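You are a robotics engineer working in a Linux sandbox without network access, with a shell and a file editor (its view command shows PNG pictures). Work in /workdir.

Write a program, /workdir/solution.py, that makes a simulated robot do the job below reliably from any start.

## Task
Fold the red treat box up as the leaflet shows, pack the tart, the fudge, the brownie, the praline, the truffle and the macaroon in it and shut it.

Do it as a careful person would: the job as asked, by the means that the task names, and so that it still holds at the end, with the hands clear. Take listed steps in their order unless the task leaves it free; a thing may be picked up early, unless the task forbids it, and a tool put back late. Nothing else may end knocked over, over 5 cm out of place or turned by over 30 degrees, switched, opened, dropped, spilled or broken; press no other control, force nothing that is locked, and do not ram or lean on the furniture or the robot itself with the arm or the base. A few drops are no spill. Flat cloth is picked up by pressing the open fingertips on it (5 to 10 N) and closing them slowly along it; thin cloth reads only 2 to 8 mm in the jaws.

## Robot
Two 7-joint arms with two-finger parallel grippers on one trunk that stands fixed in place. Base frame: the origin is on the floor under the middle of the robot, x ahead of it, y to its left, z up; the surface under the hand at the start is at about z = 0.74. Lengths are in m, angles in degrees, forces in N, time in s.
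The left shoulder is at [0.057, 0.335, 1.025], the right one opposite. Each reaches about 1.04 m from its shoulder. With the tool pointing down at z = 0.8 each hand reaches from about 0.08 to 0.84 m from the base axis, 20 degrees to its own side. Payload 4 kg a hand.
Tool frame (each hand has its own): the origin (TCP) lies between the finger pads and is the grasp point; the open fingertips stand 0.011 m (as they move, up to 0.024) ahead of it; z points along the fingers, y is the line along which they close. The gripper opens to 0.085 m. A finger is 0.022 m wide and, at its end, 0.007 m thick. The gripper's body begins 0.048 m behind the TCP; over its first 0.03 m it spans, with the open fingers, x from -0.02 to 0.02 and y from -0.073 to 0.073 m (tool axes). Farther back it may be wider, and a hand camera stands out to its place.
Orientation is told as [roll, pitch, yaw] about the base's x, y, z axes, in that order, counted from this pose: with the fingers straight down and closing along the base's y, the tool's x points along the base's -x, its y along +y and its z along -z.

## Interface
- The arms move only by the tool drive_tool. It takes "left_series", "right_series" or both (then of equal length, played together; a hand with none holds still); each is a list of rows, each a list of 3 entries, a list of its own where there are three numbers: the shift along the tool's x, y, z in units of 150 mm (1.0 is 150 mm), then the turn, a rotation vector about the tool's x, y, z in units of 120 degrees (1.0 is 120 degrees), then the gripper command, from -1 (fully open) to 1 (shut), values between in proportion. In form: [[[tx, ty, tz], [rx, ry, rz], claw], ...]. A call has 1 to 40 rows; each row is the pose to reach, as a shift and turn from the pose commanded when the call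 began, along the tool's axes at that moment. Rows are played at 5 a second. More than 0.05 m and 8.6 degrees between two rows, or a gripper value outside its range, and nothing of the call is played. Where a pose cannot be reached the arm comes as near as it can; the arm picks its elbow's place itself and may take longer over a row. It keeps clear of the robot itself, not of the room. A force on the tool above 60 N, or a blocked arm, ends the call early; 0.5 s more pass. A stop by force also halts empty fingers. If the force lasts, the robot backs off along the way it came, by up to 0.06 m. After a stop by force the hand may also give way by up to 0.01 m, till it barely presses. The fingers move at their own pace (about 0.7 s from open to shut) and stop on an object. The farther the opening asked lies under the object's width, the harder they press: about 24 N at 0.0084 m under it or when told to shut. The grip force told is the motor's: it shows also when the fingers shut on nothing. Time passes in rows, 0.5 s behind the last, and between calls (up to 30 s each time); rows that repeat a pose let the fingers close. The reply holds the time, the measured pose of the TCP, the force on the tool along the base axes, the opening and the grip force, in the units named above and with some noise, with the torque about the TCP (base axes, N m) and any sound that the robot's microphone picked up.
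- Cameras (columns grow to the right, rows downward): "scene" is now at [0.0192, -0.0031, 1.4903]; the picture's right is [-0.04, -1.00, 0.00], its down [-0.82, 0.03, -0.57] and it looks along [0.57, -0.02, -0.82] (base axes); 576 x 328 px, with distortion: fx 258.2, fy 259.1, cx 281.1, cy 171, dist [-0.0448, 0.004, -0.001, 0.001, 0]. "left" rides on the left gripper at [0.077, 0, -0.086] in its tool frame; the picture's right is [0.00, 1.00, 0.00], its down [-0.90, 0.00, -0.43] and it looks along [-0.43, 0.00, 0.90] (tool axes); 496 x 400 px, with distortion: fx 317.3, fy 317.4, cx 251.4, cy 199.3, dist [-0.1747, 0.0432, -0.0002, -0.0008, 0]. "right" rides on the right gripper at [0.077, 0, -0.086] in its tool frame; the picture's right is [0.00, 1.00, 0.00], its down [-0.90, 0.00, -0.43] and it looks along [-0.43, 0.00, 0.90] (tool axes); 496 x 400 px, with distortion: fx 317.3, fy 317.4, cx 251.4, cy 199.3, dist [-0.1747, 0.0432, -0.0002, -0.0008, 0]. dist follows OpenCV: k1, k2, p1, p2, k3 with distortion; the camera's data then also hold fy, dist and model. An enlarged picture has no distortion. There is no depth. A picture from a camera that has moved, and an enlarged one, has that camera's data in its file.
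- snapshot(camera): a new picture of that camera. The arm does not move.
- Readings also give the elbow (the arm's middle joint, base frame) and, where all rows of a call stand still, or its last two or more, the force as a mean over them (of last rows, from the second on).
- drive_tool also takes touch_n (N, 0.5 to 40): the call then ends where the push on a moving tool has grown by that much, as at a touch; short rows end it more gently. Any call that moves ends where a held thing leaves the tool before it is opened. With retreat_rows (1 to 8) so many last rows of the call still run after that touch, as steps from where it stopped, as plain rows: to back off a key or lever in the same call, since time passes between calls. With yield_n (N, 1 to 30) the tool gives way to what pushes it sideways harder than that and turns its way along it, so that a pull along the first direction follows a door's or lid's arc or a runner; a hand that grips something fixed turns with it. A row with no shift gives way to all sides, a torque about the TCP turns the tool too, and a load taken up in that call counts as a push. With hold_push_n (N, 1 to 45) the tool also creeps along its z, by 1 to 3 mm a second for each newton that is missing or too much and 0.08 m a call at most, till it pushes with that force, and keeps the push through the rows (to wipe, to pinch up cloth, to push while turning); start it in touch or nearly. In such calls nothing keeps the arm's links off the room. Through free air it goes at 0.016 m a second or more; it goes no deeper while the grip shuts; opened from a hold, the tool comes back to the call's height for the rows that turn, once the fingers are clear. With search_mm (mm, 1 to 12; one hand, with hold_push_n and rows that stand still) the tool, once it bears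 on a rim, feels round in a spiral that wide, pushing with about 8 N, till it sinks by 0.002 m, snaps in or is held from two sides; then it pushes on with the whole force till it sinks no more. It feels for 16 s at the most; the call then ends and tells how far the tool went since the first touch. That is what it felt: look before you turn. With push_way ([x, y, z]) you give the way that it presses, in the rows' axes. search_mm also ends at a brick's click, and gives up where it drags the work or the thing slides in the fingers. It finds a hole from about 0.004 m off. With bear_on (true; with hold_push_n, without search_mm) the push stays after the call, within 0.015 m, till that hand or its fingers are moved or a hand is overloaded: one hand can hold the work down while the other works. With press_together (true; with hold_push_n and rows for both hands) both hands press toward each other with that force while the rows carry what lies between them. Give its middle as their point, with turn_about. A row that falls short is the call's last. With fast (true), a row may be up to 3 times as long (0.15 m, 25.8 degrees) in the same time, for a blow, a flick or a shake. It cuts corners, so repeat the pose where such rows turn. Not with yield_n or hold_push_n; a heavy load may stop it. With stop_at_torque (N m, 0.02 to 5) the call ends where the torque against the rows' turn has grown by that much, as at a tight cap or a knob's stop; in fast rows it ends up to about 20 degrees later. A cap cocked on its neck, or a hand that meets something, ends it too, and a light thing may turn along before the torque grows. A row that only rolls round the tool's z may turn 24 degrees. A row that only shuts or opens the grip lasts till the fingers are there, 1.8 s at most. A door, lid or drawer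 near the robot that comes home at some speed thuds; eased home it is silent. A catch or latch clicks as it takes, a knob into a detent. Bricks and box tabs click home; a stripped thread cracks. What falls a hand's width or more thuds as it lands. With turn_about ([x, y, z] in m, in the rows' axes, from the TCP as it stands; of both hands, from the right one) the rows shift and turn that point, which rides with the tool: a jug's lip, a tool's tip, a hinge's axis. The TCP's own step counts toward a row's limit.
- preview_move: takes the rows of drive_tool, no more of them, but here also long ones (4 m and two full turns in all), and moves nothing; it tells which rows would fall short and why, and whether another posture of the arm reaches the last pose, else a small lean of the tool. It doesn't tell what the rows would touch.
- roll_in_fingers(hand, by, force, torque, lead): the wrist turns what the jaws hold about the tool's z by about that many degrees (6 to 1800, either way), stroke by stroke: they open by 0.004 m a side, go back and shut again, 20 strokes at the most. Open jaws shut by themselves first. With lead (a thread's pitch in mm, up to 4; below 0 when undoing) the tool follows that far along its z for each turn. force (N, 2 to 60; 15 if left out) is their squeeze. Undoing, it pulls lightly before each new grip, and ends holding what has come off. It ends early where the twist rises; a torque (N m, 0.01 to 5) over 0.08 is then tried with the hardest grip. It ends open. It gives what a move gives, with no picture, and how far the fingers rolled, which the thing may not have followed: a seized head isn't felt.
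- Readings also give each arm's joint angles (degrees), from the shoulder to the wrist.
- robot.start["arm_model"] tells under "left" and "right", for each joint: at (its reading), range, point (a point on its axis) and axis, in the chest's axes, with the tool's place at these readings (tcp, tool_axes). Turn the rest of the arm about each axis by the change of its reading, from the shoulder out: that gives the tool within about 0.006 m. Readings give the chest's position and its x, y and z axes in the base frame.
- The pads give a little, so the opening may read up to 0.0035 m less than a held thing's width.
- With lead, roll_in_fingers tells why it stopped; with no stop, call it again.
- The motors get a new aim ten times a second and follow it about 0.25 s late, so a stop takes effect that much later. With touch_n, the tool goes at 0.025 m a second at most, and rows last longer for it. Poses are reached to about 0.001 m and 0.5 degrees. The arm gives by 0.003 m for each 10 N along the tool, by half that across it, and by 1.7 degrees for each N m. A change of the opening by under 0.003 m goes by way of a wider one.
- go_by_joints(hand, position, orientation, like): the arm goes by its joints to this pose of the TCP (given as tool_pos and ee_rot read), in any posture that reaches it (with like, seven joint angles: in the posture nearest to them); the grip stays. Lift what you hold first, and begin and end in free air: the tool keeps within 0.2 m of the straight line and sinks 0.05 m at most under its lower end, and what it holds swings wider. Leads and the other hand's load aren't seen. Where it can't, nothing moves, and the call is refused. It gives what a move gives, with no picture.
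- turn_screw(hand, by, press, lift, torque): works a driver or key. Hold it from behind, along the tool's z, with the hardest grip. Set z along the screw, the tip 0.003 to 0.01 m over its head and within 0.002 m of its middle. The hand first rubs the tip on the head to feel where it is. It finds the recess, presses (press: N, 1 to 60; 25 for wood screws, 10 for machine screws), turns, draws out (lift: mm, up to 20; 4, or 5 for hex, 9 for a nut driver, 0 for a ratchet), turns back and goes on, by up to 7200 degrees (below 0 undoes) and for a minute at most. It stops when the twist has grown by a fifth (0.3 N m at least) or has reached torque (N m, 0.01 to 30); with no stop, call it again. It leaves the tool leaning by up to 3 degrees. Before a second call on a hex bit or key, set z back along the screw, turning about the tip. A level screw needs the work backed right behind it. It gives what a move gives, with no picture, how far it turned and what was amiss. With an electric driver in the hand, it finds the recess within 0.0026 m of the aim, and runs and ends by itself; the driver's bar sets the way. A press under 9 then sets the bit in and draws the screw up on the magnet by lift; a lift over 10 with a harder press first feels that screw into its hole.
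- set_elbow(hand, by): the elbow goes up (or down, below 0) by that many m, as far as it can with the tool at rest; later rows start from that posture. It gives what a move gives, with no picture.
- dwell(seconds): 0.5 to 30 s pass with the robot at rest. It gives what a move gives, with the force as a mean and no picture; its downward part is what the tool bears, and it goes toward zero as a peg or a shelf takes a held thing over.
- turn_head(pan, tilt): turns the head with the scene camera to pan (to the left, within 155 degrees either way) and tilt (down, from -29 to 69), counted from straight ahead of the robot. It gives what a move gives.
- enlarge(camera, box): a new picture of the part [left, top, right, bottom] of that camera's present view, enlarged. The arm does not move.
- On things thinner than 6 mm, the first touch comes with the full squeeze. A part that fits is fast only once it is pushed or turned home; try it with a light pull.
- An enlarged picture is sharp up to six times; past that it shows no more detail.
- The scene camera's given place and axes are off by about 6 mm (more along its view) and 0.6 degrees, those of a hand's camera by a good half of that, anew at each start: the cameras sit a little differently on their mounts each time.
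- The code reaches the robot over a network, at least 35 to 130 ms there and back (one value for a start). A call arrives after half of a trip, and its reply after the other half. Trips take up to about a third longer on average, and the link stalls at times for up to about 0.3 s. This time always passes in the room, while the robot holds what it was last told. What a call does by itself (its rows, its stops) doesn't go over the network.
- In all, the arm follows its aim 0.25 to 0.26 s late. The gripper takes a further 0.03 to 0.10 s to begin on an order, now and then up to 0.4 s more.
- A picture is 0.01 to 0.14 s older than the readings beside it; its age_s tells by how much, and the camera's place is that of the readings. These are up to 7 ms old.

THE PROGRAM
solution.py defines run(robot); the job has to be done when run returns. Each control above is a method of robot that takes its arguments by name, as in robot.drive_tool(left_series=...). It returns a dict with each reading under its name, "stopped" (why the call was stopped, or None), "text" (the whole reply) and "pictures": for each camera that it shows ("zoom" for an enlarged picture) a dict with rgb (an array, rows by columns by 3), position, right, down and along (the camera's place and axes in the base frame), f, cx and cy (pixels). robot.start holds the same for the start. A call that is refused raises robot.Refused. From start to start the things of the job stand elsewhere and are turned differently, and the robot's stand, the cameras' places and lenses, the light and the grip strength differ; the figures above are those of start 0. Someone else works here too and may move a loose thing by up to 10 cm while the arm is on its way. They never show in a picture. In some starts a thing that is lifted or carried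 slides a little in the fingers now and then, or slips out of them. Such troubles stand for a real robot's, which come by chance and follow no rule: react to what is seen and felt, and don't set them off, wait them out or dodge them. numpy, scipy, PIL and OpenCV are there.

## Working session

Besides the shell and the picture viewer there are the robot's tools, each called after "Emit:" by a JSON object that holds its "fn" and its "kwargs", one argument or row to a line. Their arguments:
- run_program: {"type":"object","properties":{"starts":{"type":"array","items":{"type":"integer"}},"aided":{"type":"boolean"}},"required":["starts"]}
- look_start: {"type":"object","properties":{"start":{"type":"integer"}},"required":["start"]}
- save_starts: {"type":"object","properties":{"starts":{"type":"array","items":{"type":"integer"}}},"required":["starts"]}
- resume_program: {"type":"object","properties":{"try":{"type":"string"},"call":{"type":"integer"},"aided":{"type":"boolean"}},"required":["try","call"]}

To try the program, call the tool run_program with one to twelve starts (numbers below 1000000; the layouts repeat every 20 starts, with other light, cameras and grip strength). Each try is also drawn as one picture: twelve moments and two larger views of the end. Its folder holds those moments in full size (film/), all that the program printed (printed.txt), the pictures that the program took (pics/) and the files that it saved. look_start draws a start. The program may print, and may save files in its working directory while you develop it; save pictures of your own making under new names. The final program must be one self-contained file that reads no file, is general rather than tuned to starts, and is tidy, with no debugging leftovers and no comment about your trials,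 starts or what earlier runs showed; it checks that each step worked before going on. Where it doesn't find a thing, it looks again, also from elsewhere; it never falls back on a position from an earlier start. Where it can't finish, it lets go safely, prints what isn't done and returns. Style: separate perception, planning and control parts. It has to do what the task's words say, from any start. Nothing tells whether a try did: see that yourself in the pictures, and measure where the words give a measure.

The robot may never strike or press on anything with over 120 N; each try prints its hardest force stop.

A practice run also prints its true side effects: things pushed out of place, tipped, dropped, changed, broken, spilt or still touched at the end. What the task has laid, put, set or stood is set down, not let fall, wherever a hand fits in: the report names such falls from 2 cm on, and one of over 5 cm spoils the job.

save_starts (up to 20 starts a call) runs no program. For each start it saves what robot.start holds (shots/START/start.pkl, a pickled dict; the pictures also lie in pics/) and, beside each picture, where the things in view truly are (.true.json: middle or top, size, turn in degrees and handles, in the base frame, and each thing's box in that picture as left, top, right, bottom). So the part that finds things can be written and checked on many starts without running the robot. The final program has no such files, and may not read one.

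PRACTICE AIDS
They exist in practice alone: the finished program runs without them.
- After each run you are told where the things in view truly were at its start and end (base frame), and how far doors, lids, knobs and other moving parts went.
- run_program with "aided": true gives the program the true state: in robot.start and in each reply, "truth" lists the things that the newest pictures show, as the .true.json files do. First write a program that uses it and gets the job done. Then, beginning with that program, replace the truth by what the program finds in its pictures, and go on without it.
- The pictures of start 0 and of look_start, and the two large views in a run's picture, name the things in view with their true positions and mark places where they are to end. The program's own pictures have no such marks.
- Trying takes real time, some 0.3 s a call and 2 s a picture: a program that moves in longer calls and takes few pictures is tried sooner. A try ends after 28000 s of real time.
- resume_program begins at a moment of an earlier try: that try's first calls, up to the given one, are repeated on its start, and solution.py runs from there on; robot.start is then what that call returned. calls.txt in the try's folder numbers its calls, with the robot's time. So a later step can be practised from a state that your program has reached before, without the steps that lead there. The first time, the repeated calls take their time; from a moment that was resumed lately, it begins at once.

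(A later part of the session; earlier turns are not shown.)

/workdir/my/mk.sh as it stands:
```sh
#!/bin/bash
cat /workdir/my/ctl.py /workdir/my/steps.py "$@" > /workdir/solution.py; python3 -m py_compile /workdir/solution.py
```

```bash
cd /workdir; wc -l src/*; cat my/p.sh my/all.sh src/mk.sh
```

```text
  125 src/a_geometry.py
  152 src/b_model.py
  406 src/c_perception.py
  243 src/d_planning.py
  104 src/dev.py
  147 src/e_control.py
  606 src/f_job.py
   14 src/mk.sh
 1797 total
#!/bin/bash
# p.sh [run number] [grep pattern] [start]
n=${1:-$(ls /workdir/runs | sort | tail -1 | cut -c1-3)}
for d in /workdir/runs/${n}_start${3:-*}; do echo "== $(basename $d)"; grep -E "${2:-^(STEP|SV|TR|FAIL|DONE|NOTE)}" $d/log.txt | cut -c1-${W:-210}; done
ALL="['find_blank','slide_blank','fold_sides','fold_ears','fold_front','fold_wings','raise_back','pack','shut_lid']"
#!/bin/bash
# usage: mk.sh "python list of steps" [step run_dir[@call]...]
cd /workdir
cat src/a_*.py src/b_*.py src/c_*.py src/d_*.py src/e_*.py src/f_*.py src/dev.py > solution.py
[ -f my/extra.py ] && cat my/extra.py >> solution.py
steps=$1; step=$2; shift; shift; S=""
for a in "$@"; do
  d=${a%@*}; st=$step; [[ $d == *:* ]] && st=${d#*:} && d=${d%:*}
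  R=$(grep "'step': '$st'" runs/$d/states.txt | head -1); n=$(echo $R | grep -o "'n': [0-9]*" | cut -c6-)
  if [[ $a == *@* ]]; then n=${a#*@}; R="dict($R, n=$n, aim={})"; fi
  t=$(awk -v n=$n '$1==n{print $2}' runs/$d/calls.txt); echo "resume $d call $n t $t"; S="$S ($t, $R),"
done
printf "\n\ndef run(robot):\n    S = [%s]\n    dev_run(robot, $steps, min(S, key=lambda s: abs(s[0] - robot.start['time']))[1] if S else None)\n" "$S" >> solution.py
python3 -m py_compile solution.py
```

```bash
cd /workdir; cat src/f_job.py
```

```text
# ======================================================================================
# The job
# ======================================================================================

REST = {"left": (0.40, 0.29, 0.27), "right": (0.36, -0.55, 0.27)}
OVER_WALLS = 0.09
DRAG_FORCE = 18.0
SHUT_WITHIN = 150e-6  # m2 of card that may show outside the outline of a shut box
FRONT = ("front wall", "wall top", "inner wall")


class Job:
    def __init__(self, robot):
        self.hands = Hands(robot)
        self.eyes = Eyes(robot, self.hands)
        self.box = Box(Frame([0.5, -0.15, ROUGH_TABLE_HEIGHT], 0))
        self.table = None
        self.treats = dict.fromkeys(TREATS)  # where each was last seen
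        self.slots = {}  # where each was let go of in the box, in box axes

    @property
    def frame(self):
        return self.box.frame

    # ---------------------------------------------------------------- means

    def survey(self, search=None, *hands):
        """Look at the box; what is packed in it goes along if it has moved."""
        packed, before = self.packed(), self.frame
        self.box = self.eyes.survey(self.box, search or {}, hands)
        for name, place in packed.items():
            self.treats[name] = Frame(self.frame.point(before.local(place.origin)), place.yaw + self.frame.yaw - before.yaw)

    def packed(self):
        return {name: place for name, place in self.treats.items() if place and self.box.encloses(place.origin)}

    def move(self, hand, *poses, **options):
        return self.hands.move(**{hand: list(poses)}, **options)

    def raised(self, pose, height=OVER_WALLS):
        return pose.at_height(max(pose.tip[2], self.frame.origin[2] + height))

    def way_to(self, hand, pose, height=OVER_WALLS):
        """Up, across and down to a pose."""
        return [self.raised(self.hands.aim[hand], height), self.raised(pose, height), pose]

    def rest_pose(self, hand):
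        return Frame([0, 0, self.frame.origin[2]], 0).pose(REST[hand])

    def hold(self, hand, spot, lean, others=()):
        """Set a fingertip on a flat part of the box, to press it to the table."""
        for _ in range(7):
            tip = self.frame.local(self.hands.aim[hand].tip)
            tilt = lean_in_reach(hand, self.frame, [*spot, 0], lean, others=others)
            down = self.frame.pose([*spot, CARD + tip_droop(tilt) - 0.001], lean=tilt)
            if norm(tip[:2] - spot) > 0.015 or tip[2] > OVER_WALLS + 0.01:
                self.move(hand, *self.way_to(hand, self.raised(down)))
                self.survey(None, hand)
            elif tip[2] > 0.025:
                self.move(hand, self.raised(down), down.moved(UP * 0.01), down)
                self.survey()
            else:
                return
        raise Failure("the box does not keep still")

    def bear(self, hand, sideways=(0, 0), most=32.0):
        """Bear down with the holding hand, leaning against a push that is to come."""
        force = min(most, bearable(hand, self.hands.aim[hand]))
        try:
            self.hands.press({hand: self.frame.way([*sideways, -force])})
            self.move(hand, self.hands.aim[hand], push=-UP * force, bear_on=True)
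        except Blocked:
            if force < 15:
                raise
            self.bear(hand, sideways, force - 3)

    def let_go(self, hand):
        self.hands.ease_off(hand)
        self.move(hand, self.hands.aim[hand].moved(UP * 0.015), self.raised(self.hands.aim[hand]), slack=0.04)

    def withdraw(self):
        """Let go of the work and bring both hands to rest."""
        hands = self.hands
        for hand in REST:
            with suppress(Failure):
                hands.ease_off(hand)
                if hands.holds(hand):
                    self.move(hand, *[hands.aim[hand].opened(min(hands.width(hand) + 0.02, MAX_OPENING))] * 3, slack=0.04)
            with suppress(Failure):
                pose, rest = hands.aim[hand], self.rest_pose(hand)
                back = pose.moved(-0.04 * pose.axes[:, 2])
                self.move(hand, back, back.at_height(max(back.tip[2], rest.tip[2])), slack=0.1)
                self.move(hand, rest, slack=0.1)

    def attempt(self, step, folds):
        """Do a step. Where it fails: let go, see how the box and these folds stand, and try again."""
        search = {name: span for name in PANELS for ending, span in folds.items() if name.endswith(ending)}
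        failures = []
        while len(failures) < 3:
            try:
                if failures and self.table:
                    self.look_from(self.frame.point([0.08, 0.1 + 0.06 * len(failures), 0]), 0.28)
                    self.survey(search, "left")
                return step(self)
            except Failure as failure:
                failures.append(failure)
                self.withdraw()
        raise failures[0]

    # ---------------------------------------------------------------- getting ready

    def find_blank(self):
        hands, eyes = self.hands, self.eyes
        for hand in ("right", "left"):
            hands.swing(hand, self.rest_pose(hand))
        for pan, tilt in ((-4, 57), (-18, 52), (10, 52)):
            hands.call("turn_head", pan=pan, tilt=tilt)
            with suppress(Failure):
                self.box = find_box(eyes.snap("scene"), self.box, 0.35, 180)
                self.box = eyes.calibrate([eyes.zoom_on(self.box)], self.box)
                self.box = eyes.calibrate(self.look_over_blank(), self.box)
                self.table = Table(eyes.wide, self.box)
                return
            self.withdraw()
        raise Failure("the flat box is not to be seen")

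    def look_over_blank(self):
        """Views of the blank from the head and from both hands; the table's height is felt as well."""
        hands, views = self.hands, [self.eyes.zoom_on(self.box)]
        for height, turned in ((0.22, 90), (0.13, 0)):
            poses = {}
            for hand, side, y in (("left", 1, 0.12), ("right", -1, -0.19)):
                lean = lean_in_reach(hand, self.frame, [0, y, height])
                poses[hand] = self.frame.pose([0, y, height], 180 - side * turned - self.frame.yaw, lean)
            hands.move(**{hand: [pose] for hand, pose in poses.items()})
            views += [self.eyes.snap(hand) for hand in poses]
        self.move("right", hands.aim["right"].at_height(self.frame.origin[2] + 0.02))
        if not hands.touch("right", -UP * 0.04):
            raise Failure("the table is not where it seems to be")
        pose = hands.aim["right"]
        height = pose.tip[2] - np.abs(pose.axes[2, :2]) @ (HALF_FINGER, 0.0075) - CARD + 0.0005
        self.box = Box(Frame([*self.frame.origin[:2], height], self.frame.yaw))
        return views

    def slide_blank(self):
        """Draw the blank with two fingertips to where there is room to fold it."""
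        for _ in range(5):
            goal = choose_work_place(self.table, self.frame)
            if goal is None:
                return
            self.drag(goal)
            self.box = self.eyes.locate(self.box, list(PANELS), 0.2)
        if norm(self.frame.origin - goal.origin) > 0.025:
            raise Failure("the blank does not slide")

    def drag(self, goal):
        hands, frame, path = self.hands, self.frame, drag_path(self.frame, goal)
        backs = np.array([[0, y, 0] for y in (-0.28, -0.25, -0.22, -0.19, -0.12)])
        back = backs[np.argmax(np.append(self.table.support(frame.point(backs))[:-1] > 0.04, True))]
        ways = {}
        for hand, spot, side in (("left", vec(0, 0.18, 0), 1), ("right", back, -1)):
            lean = lean_in_reach(hand, goal, goal.local([step.point(spot) for step in path]), (-8, 10 * side))
            spot = spot + UP * (CARD + tip_droop(lean) - 0.001)
            way = [Pose(step.point(spot), goal.tool(180, lean)) for step in path]
            ways[hand] = way + [way[-1].moved(unit(way[-1].tip - way[0].tip + UP * 1e-4) * DRAG_FORCE * GIVE / 2)]
        hands.move(**{hand: self.way_to(hand, way[0], 0.05) for hand, way in ways.items()})
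        hands.press({hand: -UP * DRAG_FORCE for hand in ways}, tolerance=4.0)
        hands.move(**{hand: [pose.at_height(hands.aim[hand].tip[2]) for pose in way[1:]] for hand, way in ways.items()},
                   step=0.02, slack=0.04)
        hands.ease_off(*ways)
        hands.move(**{hand: [hands.aim[hand].moved(UP * 0.015), self.raised(hands.aim[hand], 0.12)] for hand in ways},
                   slack=0.04)

    # ---------------------------------------------------------------- folding

    def pry(self, hand, spot, out, yaw, lean, radius, top, push):
        """Raise a flat panel a little by the friction of a fingertip that presses against its edge."""
        hands, inward = self.hands, -self.frame.way(out)
        self.move(hand, *self.way_to(hand, self.frame.pose(spot + UP * (0.005 + tip_droop(lean)), yaw, lean)))
        hands.touch(hand, -UP * 0.008)
        self.move(hand, *[hands.aim[hand].moved(-UP * min(0.0005 * row, 0.0015)) for row in range(1, 7)], push=inward * push)
        start = hands.aim[hand].moved(UP * max(0.0, hands.force(hand)[2]) * GIVE / 2)
        arc = [start.moved(radius * (inward * (1 - cosd(a)) + UP * sind(a))) for a in np.linspace(0, top, 7)]
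        self.move(hand, *arc, push=(inward * cosd(top / 3) - UP * sind(top / 3)) * push)
        start = hands.aim[hand]
        off = -inward * ((spot - self.frame.local(start.tip)) @ out + 0.002)
        self.move(hand, *[start.moved(off * share - UP * 0.006 * share) for share in (0.35, 0.7, 1.0, 1.0)], slack=0.03)

    def crease(self, flap, angle):
        """Fold a panel far over and keep it there, so that it springs back to upright."""
        way, start = flap.creasing(self.frame, angle), self.hands.aim["right"]
        self.move("right", *([way[0].at_height(start.tip[2])] if norm(start.tip - way[0].tip) > 0.02 else []), *way, slack=0.02)
        self.hands.settle("right", way[-1], tries=4)
        self.hands.call("dwell", seconds=5)
        off = [Pose(self.frame.point(flap.fold + flap.out * out + UP * up), way[6].axes) for out, up in ((0.035, 0.05), (0.05, OVER_WALLS))]
        self.move("right", *way[:-5:-1], *off)

    def fold_up(self, name, pry_along, crease_along, angle, enough):
        """With the left hand holding its parent down, stand a panel up with the right one."""
        flap = Flap(name, pry_along)
        ears = {ear: (-40, 15) for ear, panel in PANELS.items() if panel.parent == name}
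        push = 14.0
        for _ in range(7):
            if self.box.angles[name] >= enough:
                return
            if self.box.angles[name] < 8:
                self.bear("left", flap.out[:2] * push / 2)
                self.pry("right", flap.beside(0.006, 0), flap.out, flap.yaw,
                         flap.lean(self.frame, [flap.beside(0.01, 0), flap.behind(45)]), flap.length, 42, push)
                self.survey({name: (0, 45)}, "right")
                push = min(push + 2, 18)
            else:
                self.crease(Flap(name, crease_along), angle)
                self.survey({name: (0, 110), **ears}, "right")
                angle = min(angle + 3, 160)
        if self.box.angles[name] < enough - 4:
            raise Failure("the %s does not stay up" % name)

    def fold_sides(self):
        self.hold("left", (0, 0.058), (-10, 22), Flap("near side", 0.03).creasing(self.frame, 30)
                  + Flap("near side", -0.04).creasing(self.frame, 150))
        for side in SIDES.values():
            self.fold_up(side + " side", 0.03, -0.04, 154, 84)

    def fold_ear(self, hand, sx, sy, lean=(0, 0)):
        def at(*angles):
            return [behind_ear(self.frame, hand, sx, sy, angle, lean) for angle in angles]

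        name = "%s %s ear" % (SIDES[sx], ENDS[sy])
        for last in (162, 166, 170):
            if self.box.angles[name] < 72:
                first = min(-30.0, self.box.angles[name] - 20) if self.box.angles[name] < 40 else self.box.angles[name] - 35
                self.move(hand, *self.way_to(hand, *at(first)), *at(*np.linspace(first, last, 11)[1:]), *at(last))
                self.move(hand, *at(140, 110, 80, 50), self.raised(*at(50)))
                self.survey({SIDES[sx] + " side": (70, 100), name: (-40, 130)}, hand)
        if self.box.angles[name] < 72:
            raise Failure("the %s does not stay in" % name)

    def straighten_side(self, sx):
        """Nudge a side that leans out, since it would lift its ear into the way of the inner wall."""
        name = SIDES[sx] + " side"
        for x in (0.1015, 0.099):
            if self.box.angles[name] >= 88:
                return
            lean = lean_in_reach("left", self.frame, [sx * 0.125, 0.07, 0.035], (0, 12), (0.4, 1.0))
            x -= sx * 0.021 * np.tan(np.radians(lean[0])) * (sx * lean[0] < 0)
            off, on = (self.frame.pose([sx * out, 0.07, 0.035], lean=lean) for out in (x + 0.023, x))
            self.move("left", *self.way_to("left", off), on, on)
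            self.move("left", off, self.raised(off))
            self.survey({name: (70, 100)}, "left")

    def fold_ears(self):
        self.hold("left", (0, 0.058), (-10, 22))
        self.bear("left", most=20.0)
        for sx in (1, -1):
            self.fold_ear("right", sx, -1)
        self.let_go("left")
        self.move("left", self.frame.pose([0, 0.16, 0.1], lean=(0, 10)))
        self.hold("right", (0, -0.056), (0, -20))
        self.bear("right", most=20.0)
        for sx, lean in ((1, (-8, 8)), (-1, (0, 0))):
            self.fold_ear("left", sx, 1, lean)
            self.straighten_side(sx)

    def catch_front(self):
        """Pry the end of the inner wall off the table."""
        end = PANELS["inner wall"].corners[2, 1]
        for push in (14.0, 15.0, 16.5, 18.0):
            self.bear("right", (0, push / 2))
            self.pry("left", vec(0, end + HALF_FINGER + 0.006, 0), vec(0, 1, 0), 270, (0, 0), 0.06, 48, push)
            self.box = self.box.folded(dict.fromkeys(FRONT, 0.0))
            self.survey({"front wall": (0, 15), "wall top": (0, 15), "inner wall": (-10, 30)}, "left")
            if self.box.point("inner wall", [0, end, 0])[2] - self.frame.origin[2] > 0.009:
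                return
        raise Failure("the front wall does not come off the table")

    def raise_front(self):
        """Stand the front wall up from under the inner wall's end, and open the jaws over the top."""
        def at(angle, roll=90, lag=0.018):
            spot = [0, HALF_DEPTH + 0.108 * cosd(angle) + 0.0105 + (90 - roll) * 0.00006, max(0.003, 0.112 * sind(angle) - lag)]
            return self.frame.pose(spot, 180 + roll, lean_in_reach("left", self.frame, spot, ease=(1.0, 0.7)))

        self.move("left", self.frame.pose([0, 0.231, 0.02], 270), self.frame.pose([0, 0.2245, 0.003], 270),
                  *[at(angle) for angle in (11, 15, 20, 26, 32, 40, 48, 56)],
                  at(64, 65, 0.022), at(72, 40, 0.027), at(79, 15, 0.032), at(84, 0, 0.036))
< truncated lines 286-324 >
            if hands.clicks < 2:
                way = unit(hands.inward("left") * vec(0.5, 1, 0) * SPRAWL * evened - UP)
                with suppress(Blocked):
                    self.move("left", *[hands.aim["left"]] * 7, push=way * force)
        hands.ease_off("left")
        if hands.clicks < 2:
            raise Failure("the inner wall's tabs do not click home")
        self.box = self.box.folded({"front wall": 90.0, "wall top": 82.0, "inner wall": 98.0,
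                                    "near front ear": 90.0, "far front ear": 90.0})

    def slide_tray(self):
        """Draw the tray along by its pinched front wall, and let go of it."""
        hands = self.hands
        self.move("left", *[hands.aim["left"].opened(0.0)] * 3, slack=0.03)
        self.let_go("right")
        self.survey()
        shift = slide_forward(self.table, self.frame)
        self.move("left", hands.aim["left"].moved(shift), step=0.02)
        self.box = Box(Frame(self.frame.origin + shift, self.frame.yaw), self.box.angles)
        opened = hands.aim["left"].opened(0.03)
        self.move("left", opened, opened, opened.moved(UP * 0.005), slack=0.03)
        hands.move(left=[self.raised(opened)], right=[self.frame.pose([-0.1, -0.34, 0.1])])
        hands.call("set_elbow", hand="left", by=0.2)

    def fold_front(self):
        if self.hands.clicks < 2:
            self.hold("right", (0, -0.056), (0, -20))
            if self.box.angles["front wall"] < 25:
                self.catch_front()
                self.raise_front()
            else:
                self.bear("right")
                self.raise_front_again()
            self.roll_inner_wall()
            self.press_tabs_home()
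            self.slide_tray()

    def fold_wings(self):
        self.hold("left", (0, -0.2), (-10, 22), Flap("near wing", -0.24).creasing(self.frame, 145))
        for side in SIDES.values():
            self.fold_up(side + " wing", -0.24, -0.29, 154, 86)
        self.move("right", self.frame.pose([0.1, -0.35, 0.1]))
        self.fold_up("flap", 0, 0, 143, 77)

    def lift_by_flap(self):
        """Raise the lid by its flap for a while, so that it stays off the table."""
        frame = self.frame
        self.move("right", *self.way_to("right", holding_flap(frame, 0, 0.04, -0.04)), holding_flap(frame, 0, 0.04))
        self.move("right", *[holding_flap(frame, 0, 0)] * 3)
        if not self.move("right", *[holding_flap(frame, rise, 0) for rise in np.linspace(10, 60, 6)]):
            self.hands.call("dwell", seconds=3)
            self.move("right", *[holding_flap(frame, rise, 0) for rise in (50, 40, 30)])
        self.move("right", *[holding_flap(frame, 30, 0.04)] * 3, holding_flap(frame, 30, 0.04, -0.02))
        self.move("right", frame.pose([0, -0.33, 0.18], 135), behind_lid(frame, 0.12))
        self.survey({"back wall": (0, 40), "lid": (-20, 20), "flap": (60, 100)}, "right")

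    def raise_back(self):
        """Lift the lid until a finger fits under it, then push it up till the back wall stands."""
        self.let_go("left")
        self.hold("left", (0, 0.02), (0, 15))
        self.bear("left", most=20.0)
        for _ in range(3):
            if self.lid_rise() < 9:
                self.lift_by_flap()
        if self.lid_rise() < 9:
            raise Failure("the lid does not come off the table")
        self.get_behind_lid(0.12)
        self.move("right", self.frame.pose([0, -0.365, 0.02], 90, (0, -LID_LEAN)))
        up = [under_lid_end(self.frame, rise) for rise in (9, 16, 22, 30, 40, 50, 58)]
        up += [on_lid(self.frame, swing, 0.158) for swing in (65, 75, 85, 95)]
        self.move("right", *up)
        self.hands.call("dwell", seconds=3)
        self.move("right", *up[-2:1:-1], behind_lid(self.frame, 0.06))
        self.survey({"back wall": (10, 80), "lid": (-25, 30)}, "right")
        if self.box.angles["back wall"] < 20:
            raise Failure("the back wall does not stay raised")
        self.let_go("left")

    def get_behind_lid(self, height):
        behind = behind_lid(self.frame, height)
        self.move("right", behind.at_height(self.hands.aim["right"].tip[2]), behind)

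    def lid_rise(self):
        """How steeply the lid's end is seen from the foot of the back wall."""
        end = self.frame.local(self.box.point("lid", [0, FLAP_FOLD, CARD / 2]))
        return np.degrees(np.arctan2(end[2] - CARD / 2, -HALF_DEPTH - end[1]))

    # ---------------------------------------------------------------- packing

    def note_treats(self, view, middle, reach, sought):
        """Bring the places of the treats up to date from a view; tell whether it shows the sought one."""
        known = {name: place for name, place in self.packed().items() if name != sought}
        expected = {name: place for name, place in self.treats.items() if name not in known}
        seen = name_blobs(find_blobs(view, self.box, self.table, middle, reach, known), expected, self.box)
        self.treats.update(seen)
        return sought in seen

    def look_from(self, point, height):
        """The left hand's view from above a point; the fingers stand open, out of the way."""
        spot = Frame([*point[:2], self.frame.origin[2]], 0)
        pose = spot.pose([0, 0, height], lean=lean_in_reach("left", spot, [0, 0, height]), opening=MAX_OPENING)
        self.move("left", self.raised(self.hands.aim["left"]), pose)
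        return self.eyes.snap("left")

    def search_for(self, name):
        """Look over the whole table for a treat, from ever other places."""
        area = np.array([[x, y, self.frame.origin[2]] for x in (0.2, 0.82) for y in (-0.18, 0.46)])
        for spot in (REST["left"], (0.33, 0.08), self.frame.origin, (0.6, 0.05), (0.6, 0.3)):
            from_hand = self.look_from(spot, 0.25)
            self.eyes.snap("scene")
            for view in (self.eyes.zoom(area), from_hand, self.eyes.wide):
                if self.note_treats(view, vec(0.52, 0.08), 0.42, name):
                    return True
        return False

    def plan_transfer(self, name):
        others = {other: place for other, place in self.treats.items() if place and other != name}
        return Transfer(TREATS[name], self.treats[name], self.frame, self.table, others)

    def approach(self, name, transfer):
        """Hover over a treat and look at it from close by; tell whether it is there."""
        last = self.treats[name]
        hover = gripping(transfer.grasp, transfer.pitch, MAX_OPENING).at_height(self.frame.origin[2] + OVER_WALLS)
        self.move("left", *self.way_to("left", hover))
        self.survey()
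        if not (self.note_treats(self.eyes.snap("left"), last.origin, 0.17, name)
                or self.note_treats(self.look_from(last.origin + vec(0.03, 0, 0), 0.18), last.origin, 0.2, name)):
            self.treats[name] = None
            return False
        return norm(self.treats[name].origin - last.origin) < 0.03

    def pick(self, treat, transfer):
        """Close the jaws gently on a treat; tell whether they hold it."""
        hands = self.hands
        around = gripping(transfer.grasp, transfer.pitch, treat.width + TAKING_PLAY)
        self.move("left", self.raised(around), around.moved(UP * 0.07))
        hands.touch("left", around.tip - hands.aim["left"].tip)
        if norm(hands.aim["left"].tip - around.tip) < 0.004:
            self.move("left", *[around.opened(treat.grip)] * 4)
            if hands.holds("left") and hands.width("left") < treat.width + 0.005:
                return True
            self.move("left", around, around)
        self.move("left", self.raised(hands.aim["left"]))
        return False

    def set_down(self, treat, transfer, place):
        """Lower the held treat till it meets something; tell whether it is down at the place, or gone."""
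        hands, down = self.hands, gripping(place, transfer.pitch, treat.grip)
        hands.touch("left", down.tip - UP * 0.004 - hands.aim["left"].tip)
        return hands.aim["left"].tip[2] < down.tip[2] + 0.012 or not hands.holds("left")

    def carry_in(self, treat, transfer):
        """Bring the held treat down on the box's floor, unless it slips away."""
        start = transfer.grasp
        for _ in range(3):
            if self.move("left", *transfer.carrying(self.frame, start, treat.grip)):
                return
            before = self.frame
            self.survey()
            if norm(self.frame.origin - before.origin) < 0.005 and self.set_down(treat, transfer, transfer.slot):
                return
            self.move("left", self.raised(self.hands.aim["left"]))
            start, (_, transfer.slot) = transfer.slot, choose_slot(treat, transfer.pitch, self.frame, self.packed())
        raise Failure("there is no room in the box")

    def put(self, name, transfer):
        """Set the held treat down in the box or, failing that, back where it was."""
        hands, treat = self.hands, TREATS[name]
        self.treats[name] = None
        try:
            self.carry_in(treat, transfer)
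        except Failure:
            self.move("left", *self.way_to("left", self.raised(gripping(transfer.grasp, transfer.pitch, treat.grip))))
            self.set_down(treat, transfer, transfer.grasp)
            raise
        if hands.holds("left"):
            self.treats[name] = transfer.slot
            self.slots[name] = Frame(self.frame.local(transfer.slot.origin), transfer.slot.yaw - self.frame.yaw)
        self.move("left", *[hands.aim["left"].opened(treat.width + LEAVING_PLAY)] * 3)

    def check_in_box(self, view, name):
        if not self.note_treats(view, self.frame.origin, 0.17, name):
            self.treats[name] = None

    def pack_treat(self, name):
        treat = TREATS[name]
        for _ in range(8):
            if not self.treats[name] and not self.search_for(name):
                if name not in self.slots:
                    raise Failure("the %s is not to be seen" % name)
                print("The %s was set down in the box, but is not made out there or anywhere else." % name)
                self.treats[name] = Frame(self.frame.point(self.slots[name].origin), self.frame.yaw + self.slots[name].yaw)
                return
            transfer = self.plan_transfer(name)
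            in_its_slot = norm(transfer.slot.origin - transfer.grasp.origin) < 0.012
            if lies_clear(treat, self.treats[name], self.frame) and (in_its_slot or transfer.gap < 0):
                return
            if self.approach(name, transfer):
                transfer = self.plan_transfer(name)
                if self.pick(treat, transfer):
                    self.put(name, transfer)
                    self.check_in_box(self.look_from(self.frame.origin, 0.135), name)
        raise Failure("the %s does not get into the box" % name)

    def pack(self):
        for name in TREATS:
            self.pack_treat(name)
        self.survey()
        view = self.look_from(self.frame.origin, 0.135)
        for name in TREATS:
            self.check_in_box(view, name)
        for name in TREATS:
            if name not in self.packed():
                self.pack_treat(name)
        self.move("left", self.hands.aim["left"].opened(0.0))

    # ---------------------------------------------------------------- shutting

    def swing_lid_in(self):
        """The right hand swings the lid over; the left one keeps the box from sliding and tucks the flap in."""
        frame = self.frame

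        def left(y, z, lean):
            return frame.pose([0, y, z], lean=(0, lean))

        self.move("left", *self.way_to("left", left(0.125, 0.075, 30)), left(0.114, 0.04, 30), left(0.1055, 0.04, 30))
        self.get_behind_lid(0.06)
        self.move("right", *[under_lid_end(frame, rise) for rise in (22, 30, 38, 48, 58)],
                  *[on_lid(frame, swing, 0.158) for swing in (65, 75, 85)],
                  *[on_lid(frame, *stage) for stage in ((95, 0.14), (105, 0.11), (115, 0.085))])
        down = [on_lid(frame, *stage) for stage in ((124, 0.075), (133, 0.07), (142, 0.06), (150, 0.055), (158, 0.05), (158, 0.05))]
        if self.move("right", *down, touch_n=14.0):
            raise Failure("the lid's wings catch on the sides")
        self.move("left", left(0.128, 0.045, 25), left(0.1235, 0.066, 25), *[left(y, 0.066, 25) for y in (0.1035, 0.0935, 0.0855, 0.0855)])
        self.move("right", *[on_lid(frame, swing, 0.05) for swing in (164, 164, 168, 168, 172, 172)], slack=0.025)
        self.move("left", left(0.0985, 0.068, 25), left(0.16, 0.08, 25))
        self.move("right", on_lid(frame, 176, 0.05), on_lid(frame, 176, 0.05), slack=0.025)
        self.hands.press({"right": np.zeros(3)})
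        self.move("right", self.hands.aim["right"].moved(UP * 0.03), slack=0.025)

    def shut_lid(self):
        self.survey({"back wall": (10, 95), "lid": (-25, 95)} if self.box.angles["lid"] < 70 else None)
        if self.box.angles["lid"] < 70:
            self.swing_lid_in()
        over = on_lid(self.frame, 168, 0.15)
        self.move("right", over.at_height(max(over.tip[2], self.hands.aim["right"].tip[2])), over, on_lid(self.frame, 176, 0.15), slack=0.025)
        self.move("right", *[self.hands.aim["right"]] * 8, push=-UP * 8)
        self.hands.call("dwell", seconds=4)
        self.let_go("right")
        self.hands.move(**{hand: self.way_to(hand, self.rest_pose(hand)) for hand in REST})
        self.box = self.box.folded({name: 90.0 for name in with_offspring(["back wall"]) + ["near back ear", "far back ear"]})
        self.hands.call("dwell", seconds=3)
        self.survey()
        self.box = self.box.folded({"back wall": 90.0, "lid": 91.0, "flap": 90.0})
        beyond = red_beyond(self.eyes.zoom_on(self.box), self.box)
        log('NOTE red beyond', beyond * 1e6)
        if beyond > SHUT_WITHIN:
            raise Failure("the lid does not stay shut")


LID_FOLDS = {"back wall": (0, 95), "lid": (-25, 95), "flap": (50, 110)}
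STEPS = [  # what is to be done, how, and the folds (by their names' endings) that a failed try may leave at any angle
    ("find the flat box", Job.find_blank, {}),
    ("draw it into reach", Job.slide_blank, {}),
    ("fold up the sides", Job.fold_sides, {"side": (0, 110), "ear": (-40, 15)}),
    ("turn the ears in", Job.fold_ears, {"side": (70, 100), "ear": (-40, 130)}),
    ("fold the front wall up and over the ears", Job.fold_front, {"front wall": (0, 95)}),
    ("fold up the lid's wings and flap", Job.fold_wings, {"wing": (0, 110), "flap": (0, 110)}),
    ("raise the back wall", Job.raise_back, LID_FOLDS),
    ("pack the treats", Job.pack, {}),
    ("shut the lid", Job.shut_lid, LID_FOLDS)]


def run(robot):
    job = Job(robot)
    for number, (_, step, folds) in enumerate(STEPS):
        try:
            job.attempt(step, folds)
        except Failure as failure:
            print("Stopped: %s. Not done: %s." % (failure, "; ".join(text for text, _, _ in STEPS[number:])))
            return
    print("The box is folded, packed and shut.")
```

```bash
cd /workdir; sed -n 284,326p src/f_job.py; cat src/e_control.py
```

```text
                  *[at(angle) for angle in (11, 15, 20, 26, 32, 40, 48, 56)],
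                  at(64, 65, 0.022), at(72, 40, 0.027), at(79, 15, 0.032), at(84, 0, 0.036))
        self.fork((0.105, 0.112, 0.090, 12), (0.087, 0.108, 0.092, 20), (0.073, 0.105, 0.083, 20), (0.065, 0.104, 0.072, 22))

    def raise_front_again(self):
        """Stand up a front wall that has sprung back half way, the open jaws reaching over its top."""
        stages = [(0.053 + 0.05 * cosd(angle), 0.102 + 0.05 * cosd(angle), 0.034 + 0.047 * sind(angle), 35)
                  for angle in np.linspace(self.box.angles["front wall"] - 25, 90, 6)]
        self.move("left", *self.way_to("left", astride_front(self.frame, *stages[0])))
        self.fork(*stages)

    def fork(self, *stages):
        """Take the jaws through places astride the front wall; the card's slipping on them is no reason to stop."""
        way = [astride_front(self.frame, *stage) for stage in stages]
        with suppress(Blocked):
            if not self.move("left", *way, slack=0.025):
                return
        self.move("left", way[-1], way[-1], slack=0.025)

    def roll_inner_wall(self):
        """Turn the inner wall over the ears with the jaws as a fork, and pinch it to them."""
        for stage in ((0.0685, 0.102, 0.0625, 22), (0.073, 0.101, 0.056, 22), (0.076, 0.1005, 0.050, 22),
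                      (0.078, 0.0995, 0.044, 20), (0.077, 0.0995, 0.036, 14)):
            self.fork(stage, stage)
        self.fork((0.0715, 0.0985, 0.028, 8), (0.0665, 0.0985, 0.020, 3), (0.0645, 0.0985, 0.016))
        self.fork((0.0685, 0.098, 0.011), (0.0725, 0.098, 0.011))
        self.fork((0.0785, 0.0975, 0.011), *[(0.0895, 0.0895, 0.012)] * 4)
        for _ in range(4):
            if self.hands.width("left") > 0.012:
                self.move("left", *[self.hands.aim["left"].moved(self.frame.way([0, 0.004, 0.002]))] * 3, slack=0.025)
        if self.hands.width("left") > 0.016:
            raise Failure("the inner wall does not go down behind the ears")

    def press_tabs_home(self):
        """Lean the pinching hand along the wall and press on the wall's top with the palm, the pinch barely holding."""
        hands, frame = self.hands, self.frame
        loose = min(hands.width("left"), 0.0095) - 0.001
        leaning, on_wall = (frame.pose([0, 0.0915, height], lean=(lean, 0), opening=loose)
                            for height, lean in ((0.016, min(lean_along_front(frame), -15)), (0.022, -40)))
        self.move("left", *[hands.aim["left"].opened(loose)] * 3, leaning, on_wall, on_wall, slack=0.03)
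        for force, evened in ((30, 1), (38, 1), (45, 0.5), (45, 0), (45, 1), (45, 0.5)):
            if hands.clicks < 2:
                way = unit(hands.inward("left") * vec(0.5, 1, 0) * SPRAWL * evened - UP)

# ======================================================================================
# Control
# ======================================================================================

EASY_POSTURE = [0, 25, 0, 90, 0, 65, 0]


class Hands:
    """Drives the arms along lists of poses and keeps their latest readings."""

    def __init__(self, robot):
        self.robot, self.reply = robot, robot.start
        self.aim, self.clicks = {}, 0
        for hand in SHOULDER:
            width = self.width(hand)
            self.aim[hand] = self.measured(hand, 0.0 if width < 0.012 else min(width, MAX_OPENING))

    def width(self, hand):
        return self.reply[hand + "_gripper_width"]

    def force(self, hand):
        return np.array(self.reply[hand + "_force"])

    def holds(self, hand):
        return self.reply[hand + "_grip_force"] > 1.5 and self.width(hand) > 0.0015

    def measured(self, hand, opening):
        axes = Rotation.from_euler("xyz", self.reply[hand + "_ee_rot"], degrees=True).as_matrix() @ TOOL_DOWN
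        return Pose(np.array(self.reply[hand + "_tool_pos"]) + axes[:, 2] * tip_reach(opening), axes, opening)

    def balls(self):
        """Balls (middle and radius) that together cover both arms."""
        balls = []
        for hand, pose in self.aim.items():
            half, elbow = self.width(hand) / 2, np.array(self.reply[hand + "_elbow"])
            finger = [(0.008, half + 0.006, 0.015), (0.024, half + 0.007, 0.016), (0.04, half + 0.01, 0.019),
                      (0.06, half + 0.017, 0.023), (0.085, half / 2 + 0.032, 0.031)]
            balls += [(*pose.behind(up, y=side * out), radius) for up, out, radius in finger for side in (-1, 1)]
            balls.append((*pose.behind(0.128, x=0.072), 0.036))
            for a, b in ((pose.behind(0.135), pose.wrist), (pose.wrist, elbow), (elbow, SHOULDER[hand])):
                balls += [(*middle, 0.064) for middle in np.linspace(a, b, 7)]
        return balls

    def _steps(self, hand, way, step):
        a, steps = self.aim[hand], []
        for b in way:
            spin = Rotation.from_matrix(a.axes.T @ b.axes).as_rotvec()
            length = max(norm(b.tip - a.tip), norm(b.tcp - a.tcp))
            only_rolls = length < 1e-5 and norm(spin[:2]) < 1e-5
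            count = max(1, int(np.ceil(max(length / step, np.degrees(norm(spin)) / (22 if only_rolls else 8.3)))))
            for t in np.arange(1, count + 1) / count:
                steps.append(Pose(a.tip + (b.tip - a.tip) * t, a.axes @ Rotation.from_rotvec(spin * t).as_matrix(),
                                  a.opening + (b.opening - a.opening) * t))
            a = b
        return steps

    def _rows(self, hand, poses):
        a = self.aim[hand]
        return [[(a.axes.T @ (p.tcp - a.tcp) / 0.15).tolist(),
                 (np.degrees(Rotation.from_matrix(a.axes.T @ p.axes).as_rotvec()) / 120).tolist(),
                 float(np.clip(1 - 2 * p.opening / MAX_OPENING, -1, 1))] for p in poses]

    def move(self, step=0.045, push=None, slack=0.015, **options):
        """Take the hands named left= and right= through their poses; tell whether the move was cut short.

        Poses count from where a hand is measured to be, so a load that it bears is carried along.
        push is a force to keep up on the way, slack how far a hand may end from its last pose.
        """
        ways = {hand: self._steps(hand, options.pop(hand), step) for hand in SHOULDER if hand in options}
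        count = max(map(len, ways.values()))
        ways = {hand: way + way[-1:] * (count - len(way)) for hand, way in ways.items()}
        if push is not None:
            options.update(hold_push_n=round(norm(push), 2), push_way=(unit(push) @ self.aim[next(iter(ways))].axes).tolist())
        for first in range(0, count, 40):
            part = {hand: way[first:first + 40] for hand, way in ways.items()}
            rows = {hand + "_series": self._rows(hand, way) for hand, way in part.items()}
            try:
                self.reply = self.robot.drive_tool(**rows, **options)
            except self.robot.Refused as refusal:
                raise Failure("a move was refused: %s" % refusal)
            stopped = self.reply["stopped"]
            self._update({hand: way[-1] for hand, way in part.items()}, stopped)
            if stopped and "touch_n" not in options and "held thing left" not in stopped:
                raise (Blocked if "blocked" in stopped else Failure)(stopped)
            if stopped:
                return True
            for hand, way in part.items():
                if push is None and norm(self.aim[hand].tip - way[-1].tip) > slack:
                    raise Failure("the %s hand did not get where it was sent" % hand)
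        return False

    def _update(self, sent, stopped):
        self.clicks += sum(line.count("click") for line in self.reply["text"].splitlines() if line.startswith("heard"))
        for hand in SHOULDER:
            last = sent.get(hand, self.aim[hand])
            now = self.measured(hand, last.opening)
            astray = norm(now.axes - last.axes) > 0.04 and norm(self.force(hand)) < 2.5
            self.aim[hand] = now if astray or (stopped and hand in sent) else Pose(now.tip, last.axes, last.opening)

    def call(self, control, **arguments):
        """Use one of the robot's controls that leave the tools where they are."""
        with suppress(self.robot.Refused):
            self.reply = getattr(self.robot, control)(**arguments)
            self._update({}, None)

    def swing(self, hand, pose):
        """Go to a pose in free air, into the posture with the elbow up."""
        orientation = Rotation.from_matrix(pose.axes @ TOOL_DOWN).as_euler("xyz", degrees=True)
        try:
            self.reply = self.robot.go_by_joints(hand=hand, position=pose.tcp.tolist(),
                                                 orientation=orientation.tolist(), like=EASY_POSTURE)
            self._update({hand: pose.opened(self.aim[hand].opening)}, self.reply["stopped"])
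        except self.robot.Refused:
            halfway = turn(UP, -90 if hand == "left" else 90) @ pose.axes
            self.move(**{hand: [Pose(pose.tip, halfway), pose]})
            self.call("set_elbow", hand=hand, by=0.2)

    def settle(self, hand, pose, tolerance=0.001, tries=2, limit=25.0):
        """Bring a hand that gives way to a light load exactly to a pose."""
        for _ in range(tries):
            if norm(self.aim[hand].tip - pose.tip) > tolerance and norm(self.force(hand)) < limit:
                self.move(**{hand: [pose] * 2}, slack=0.03)

    def touch(self, hand, shift, force=2.0):
        """Move until the tool meets something; tell whether it did."""
        return self.move(**{hand: [self.aim[hand].moved(shift)]}, touch_n=force)

    def press(self, forces, tolerance=2.5, tries=4):
        """Bear on the work with these forces (by hand), making use of the arms' give."""
        for _ in range(tries):
            ways = {}
            for hand, force in forces.items():
                miss = force + self.force(hand)
                if norm(miss) > tolerance:
                    shift = (miss - self.inward(hand) * miss[2] * SPRAWL) * GIVE
                    ways[hand] = [self.aim[hand].moved(shift * share) for share in (0.35, 0.7, 1.0, 1.0)]
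            if not ways:
                return
            self.move(**ways, slack=0.05)

    def ease_off(self, *hands):
        self.press({hand: np.zeros(3) for hand in hands}, tolerance=4.0)

    def inward(self, hand):
        """The level way from a hand to its shoulder."""
        return unit((SHOULDER[hand] - self.aim[hand].tip) * vec(1, 1, 0))
```

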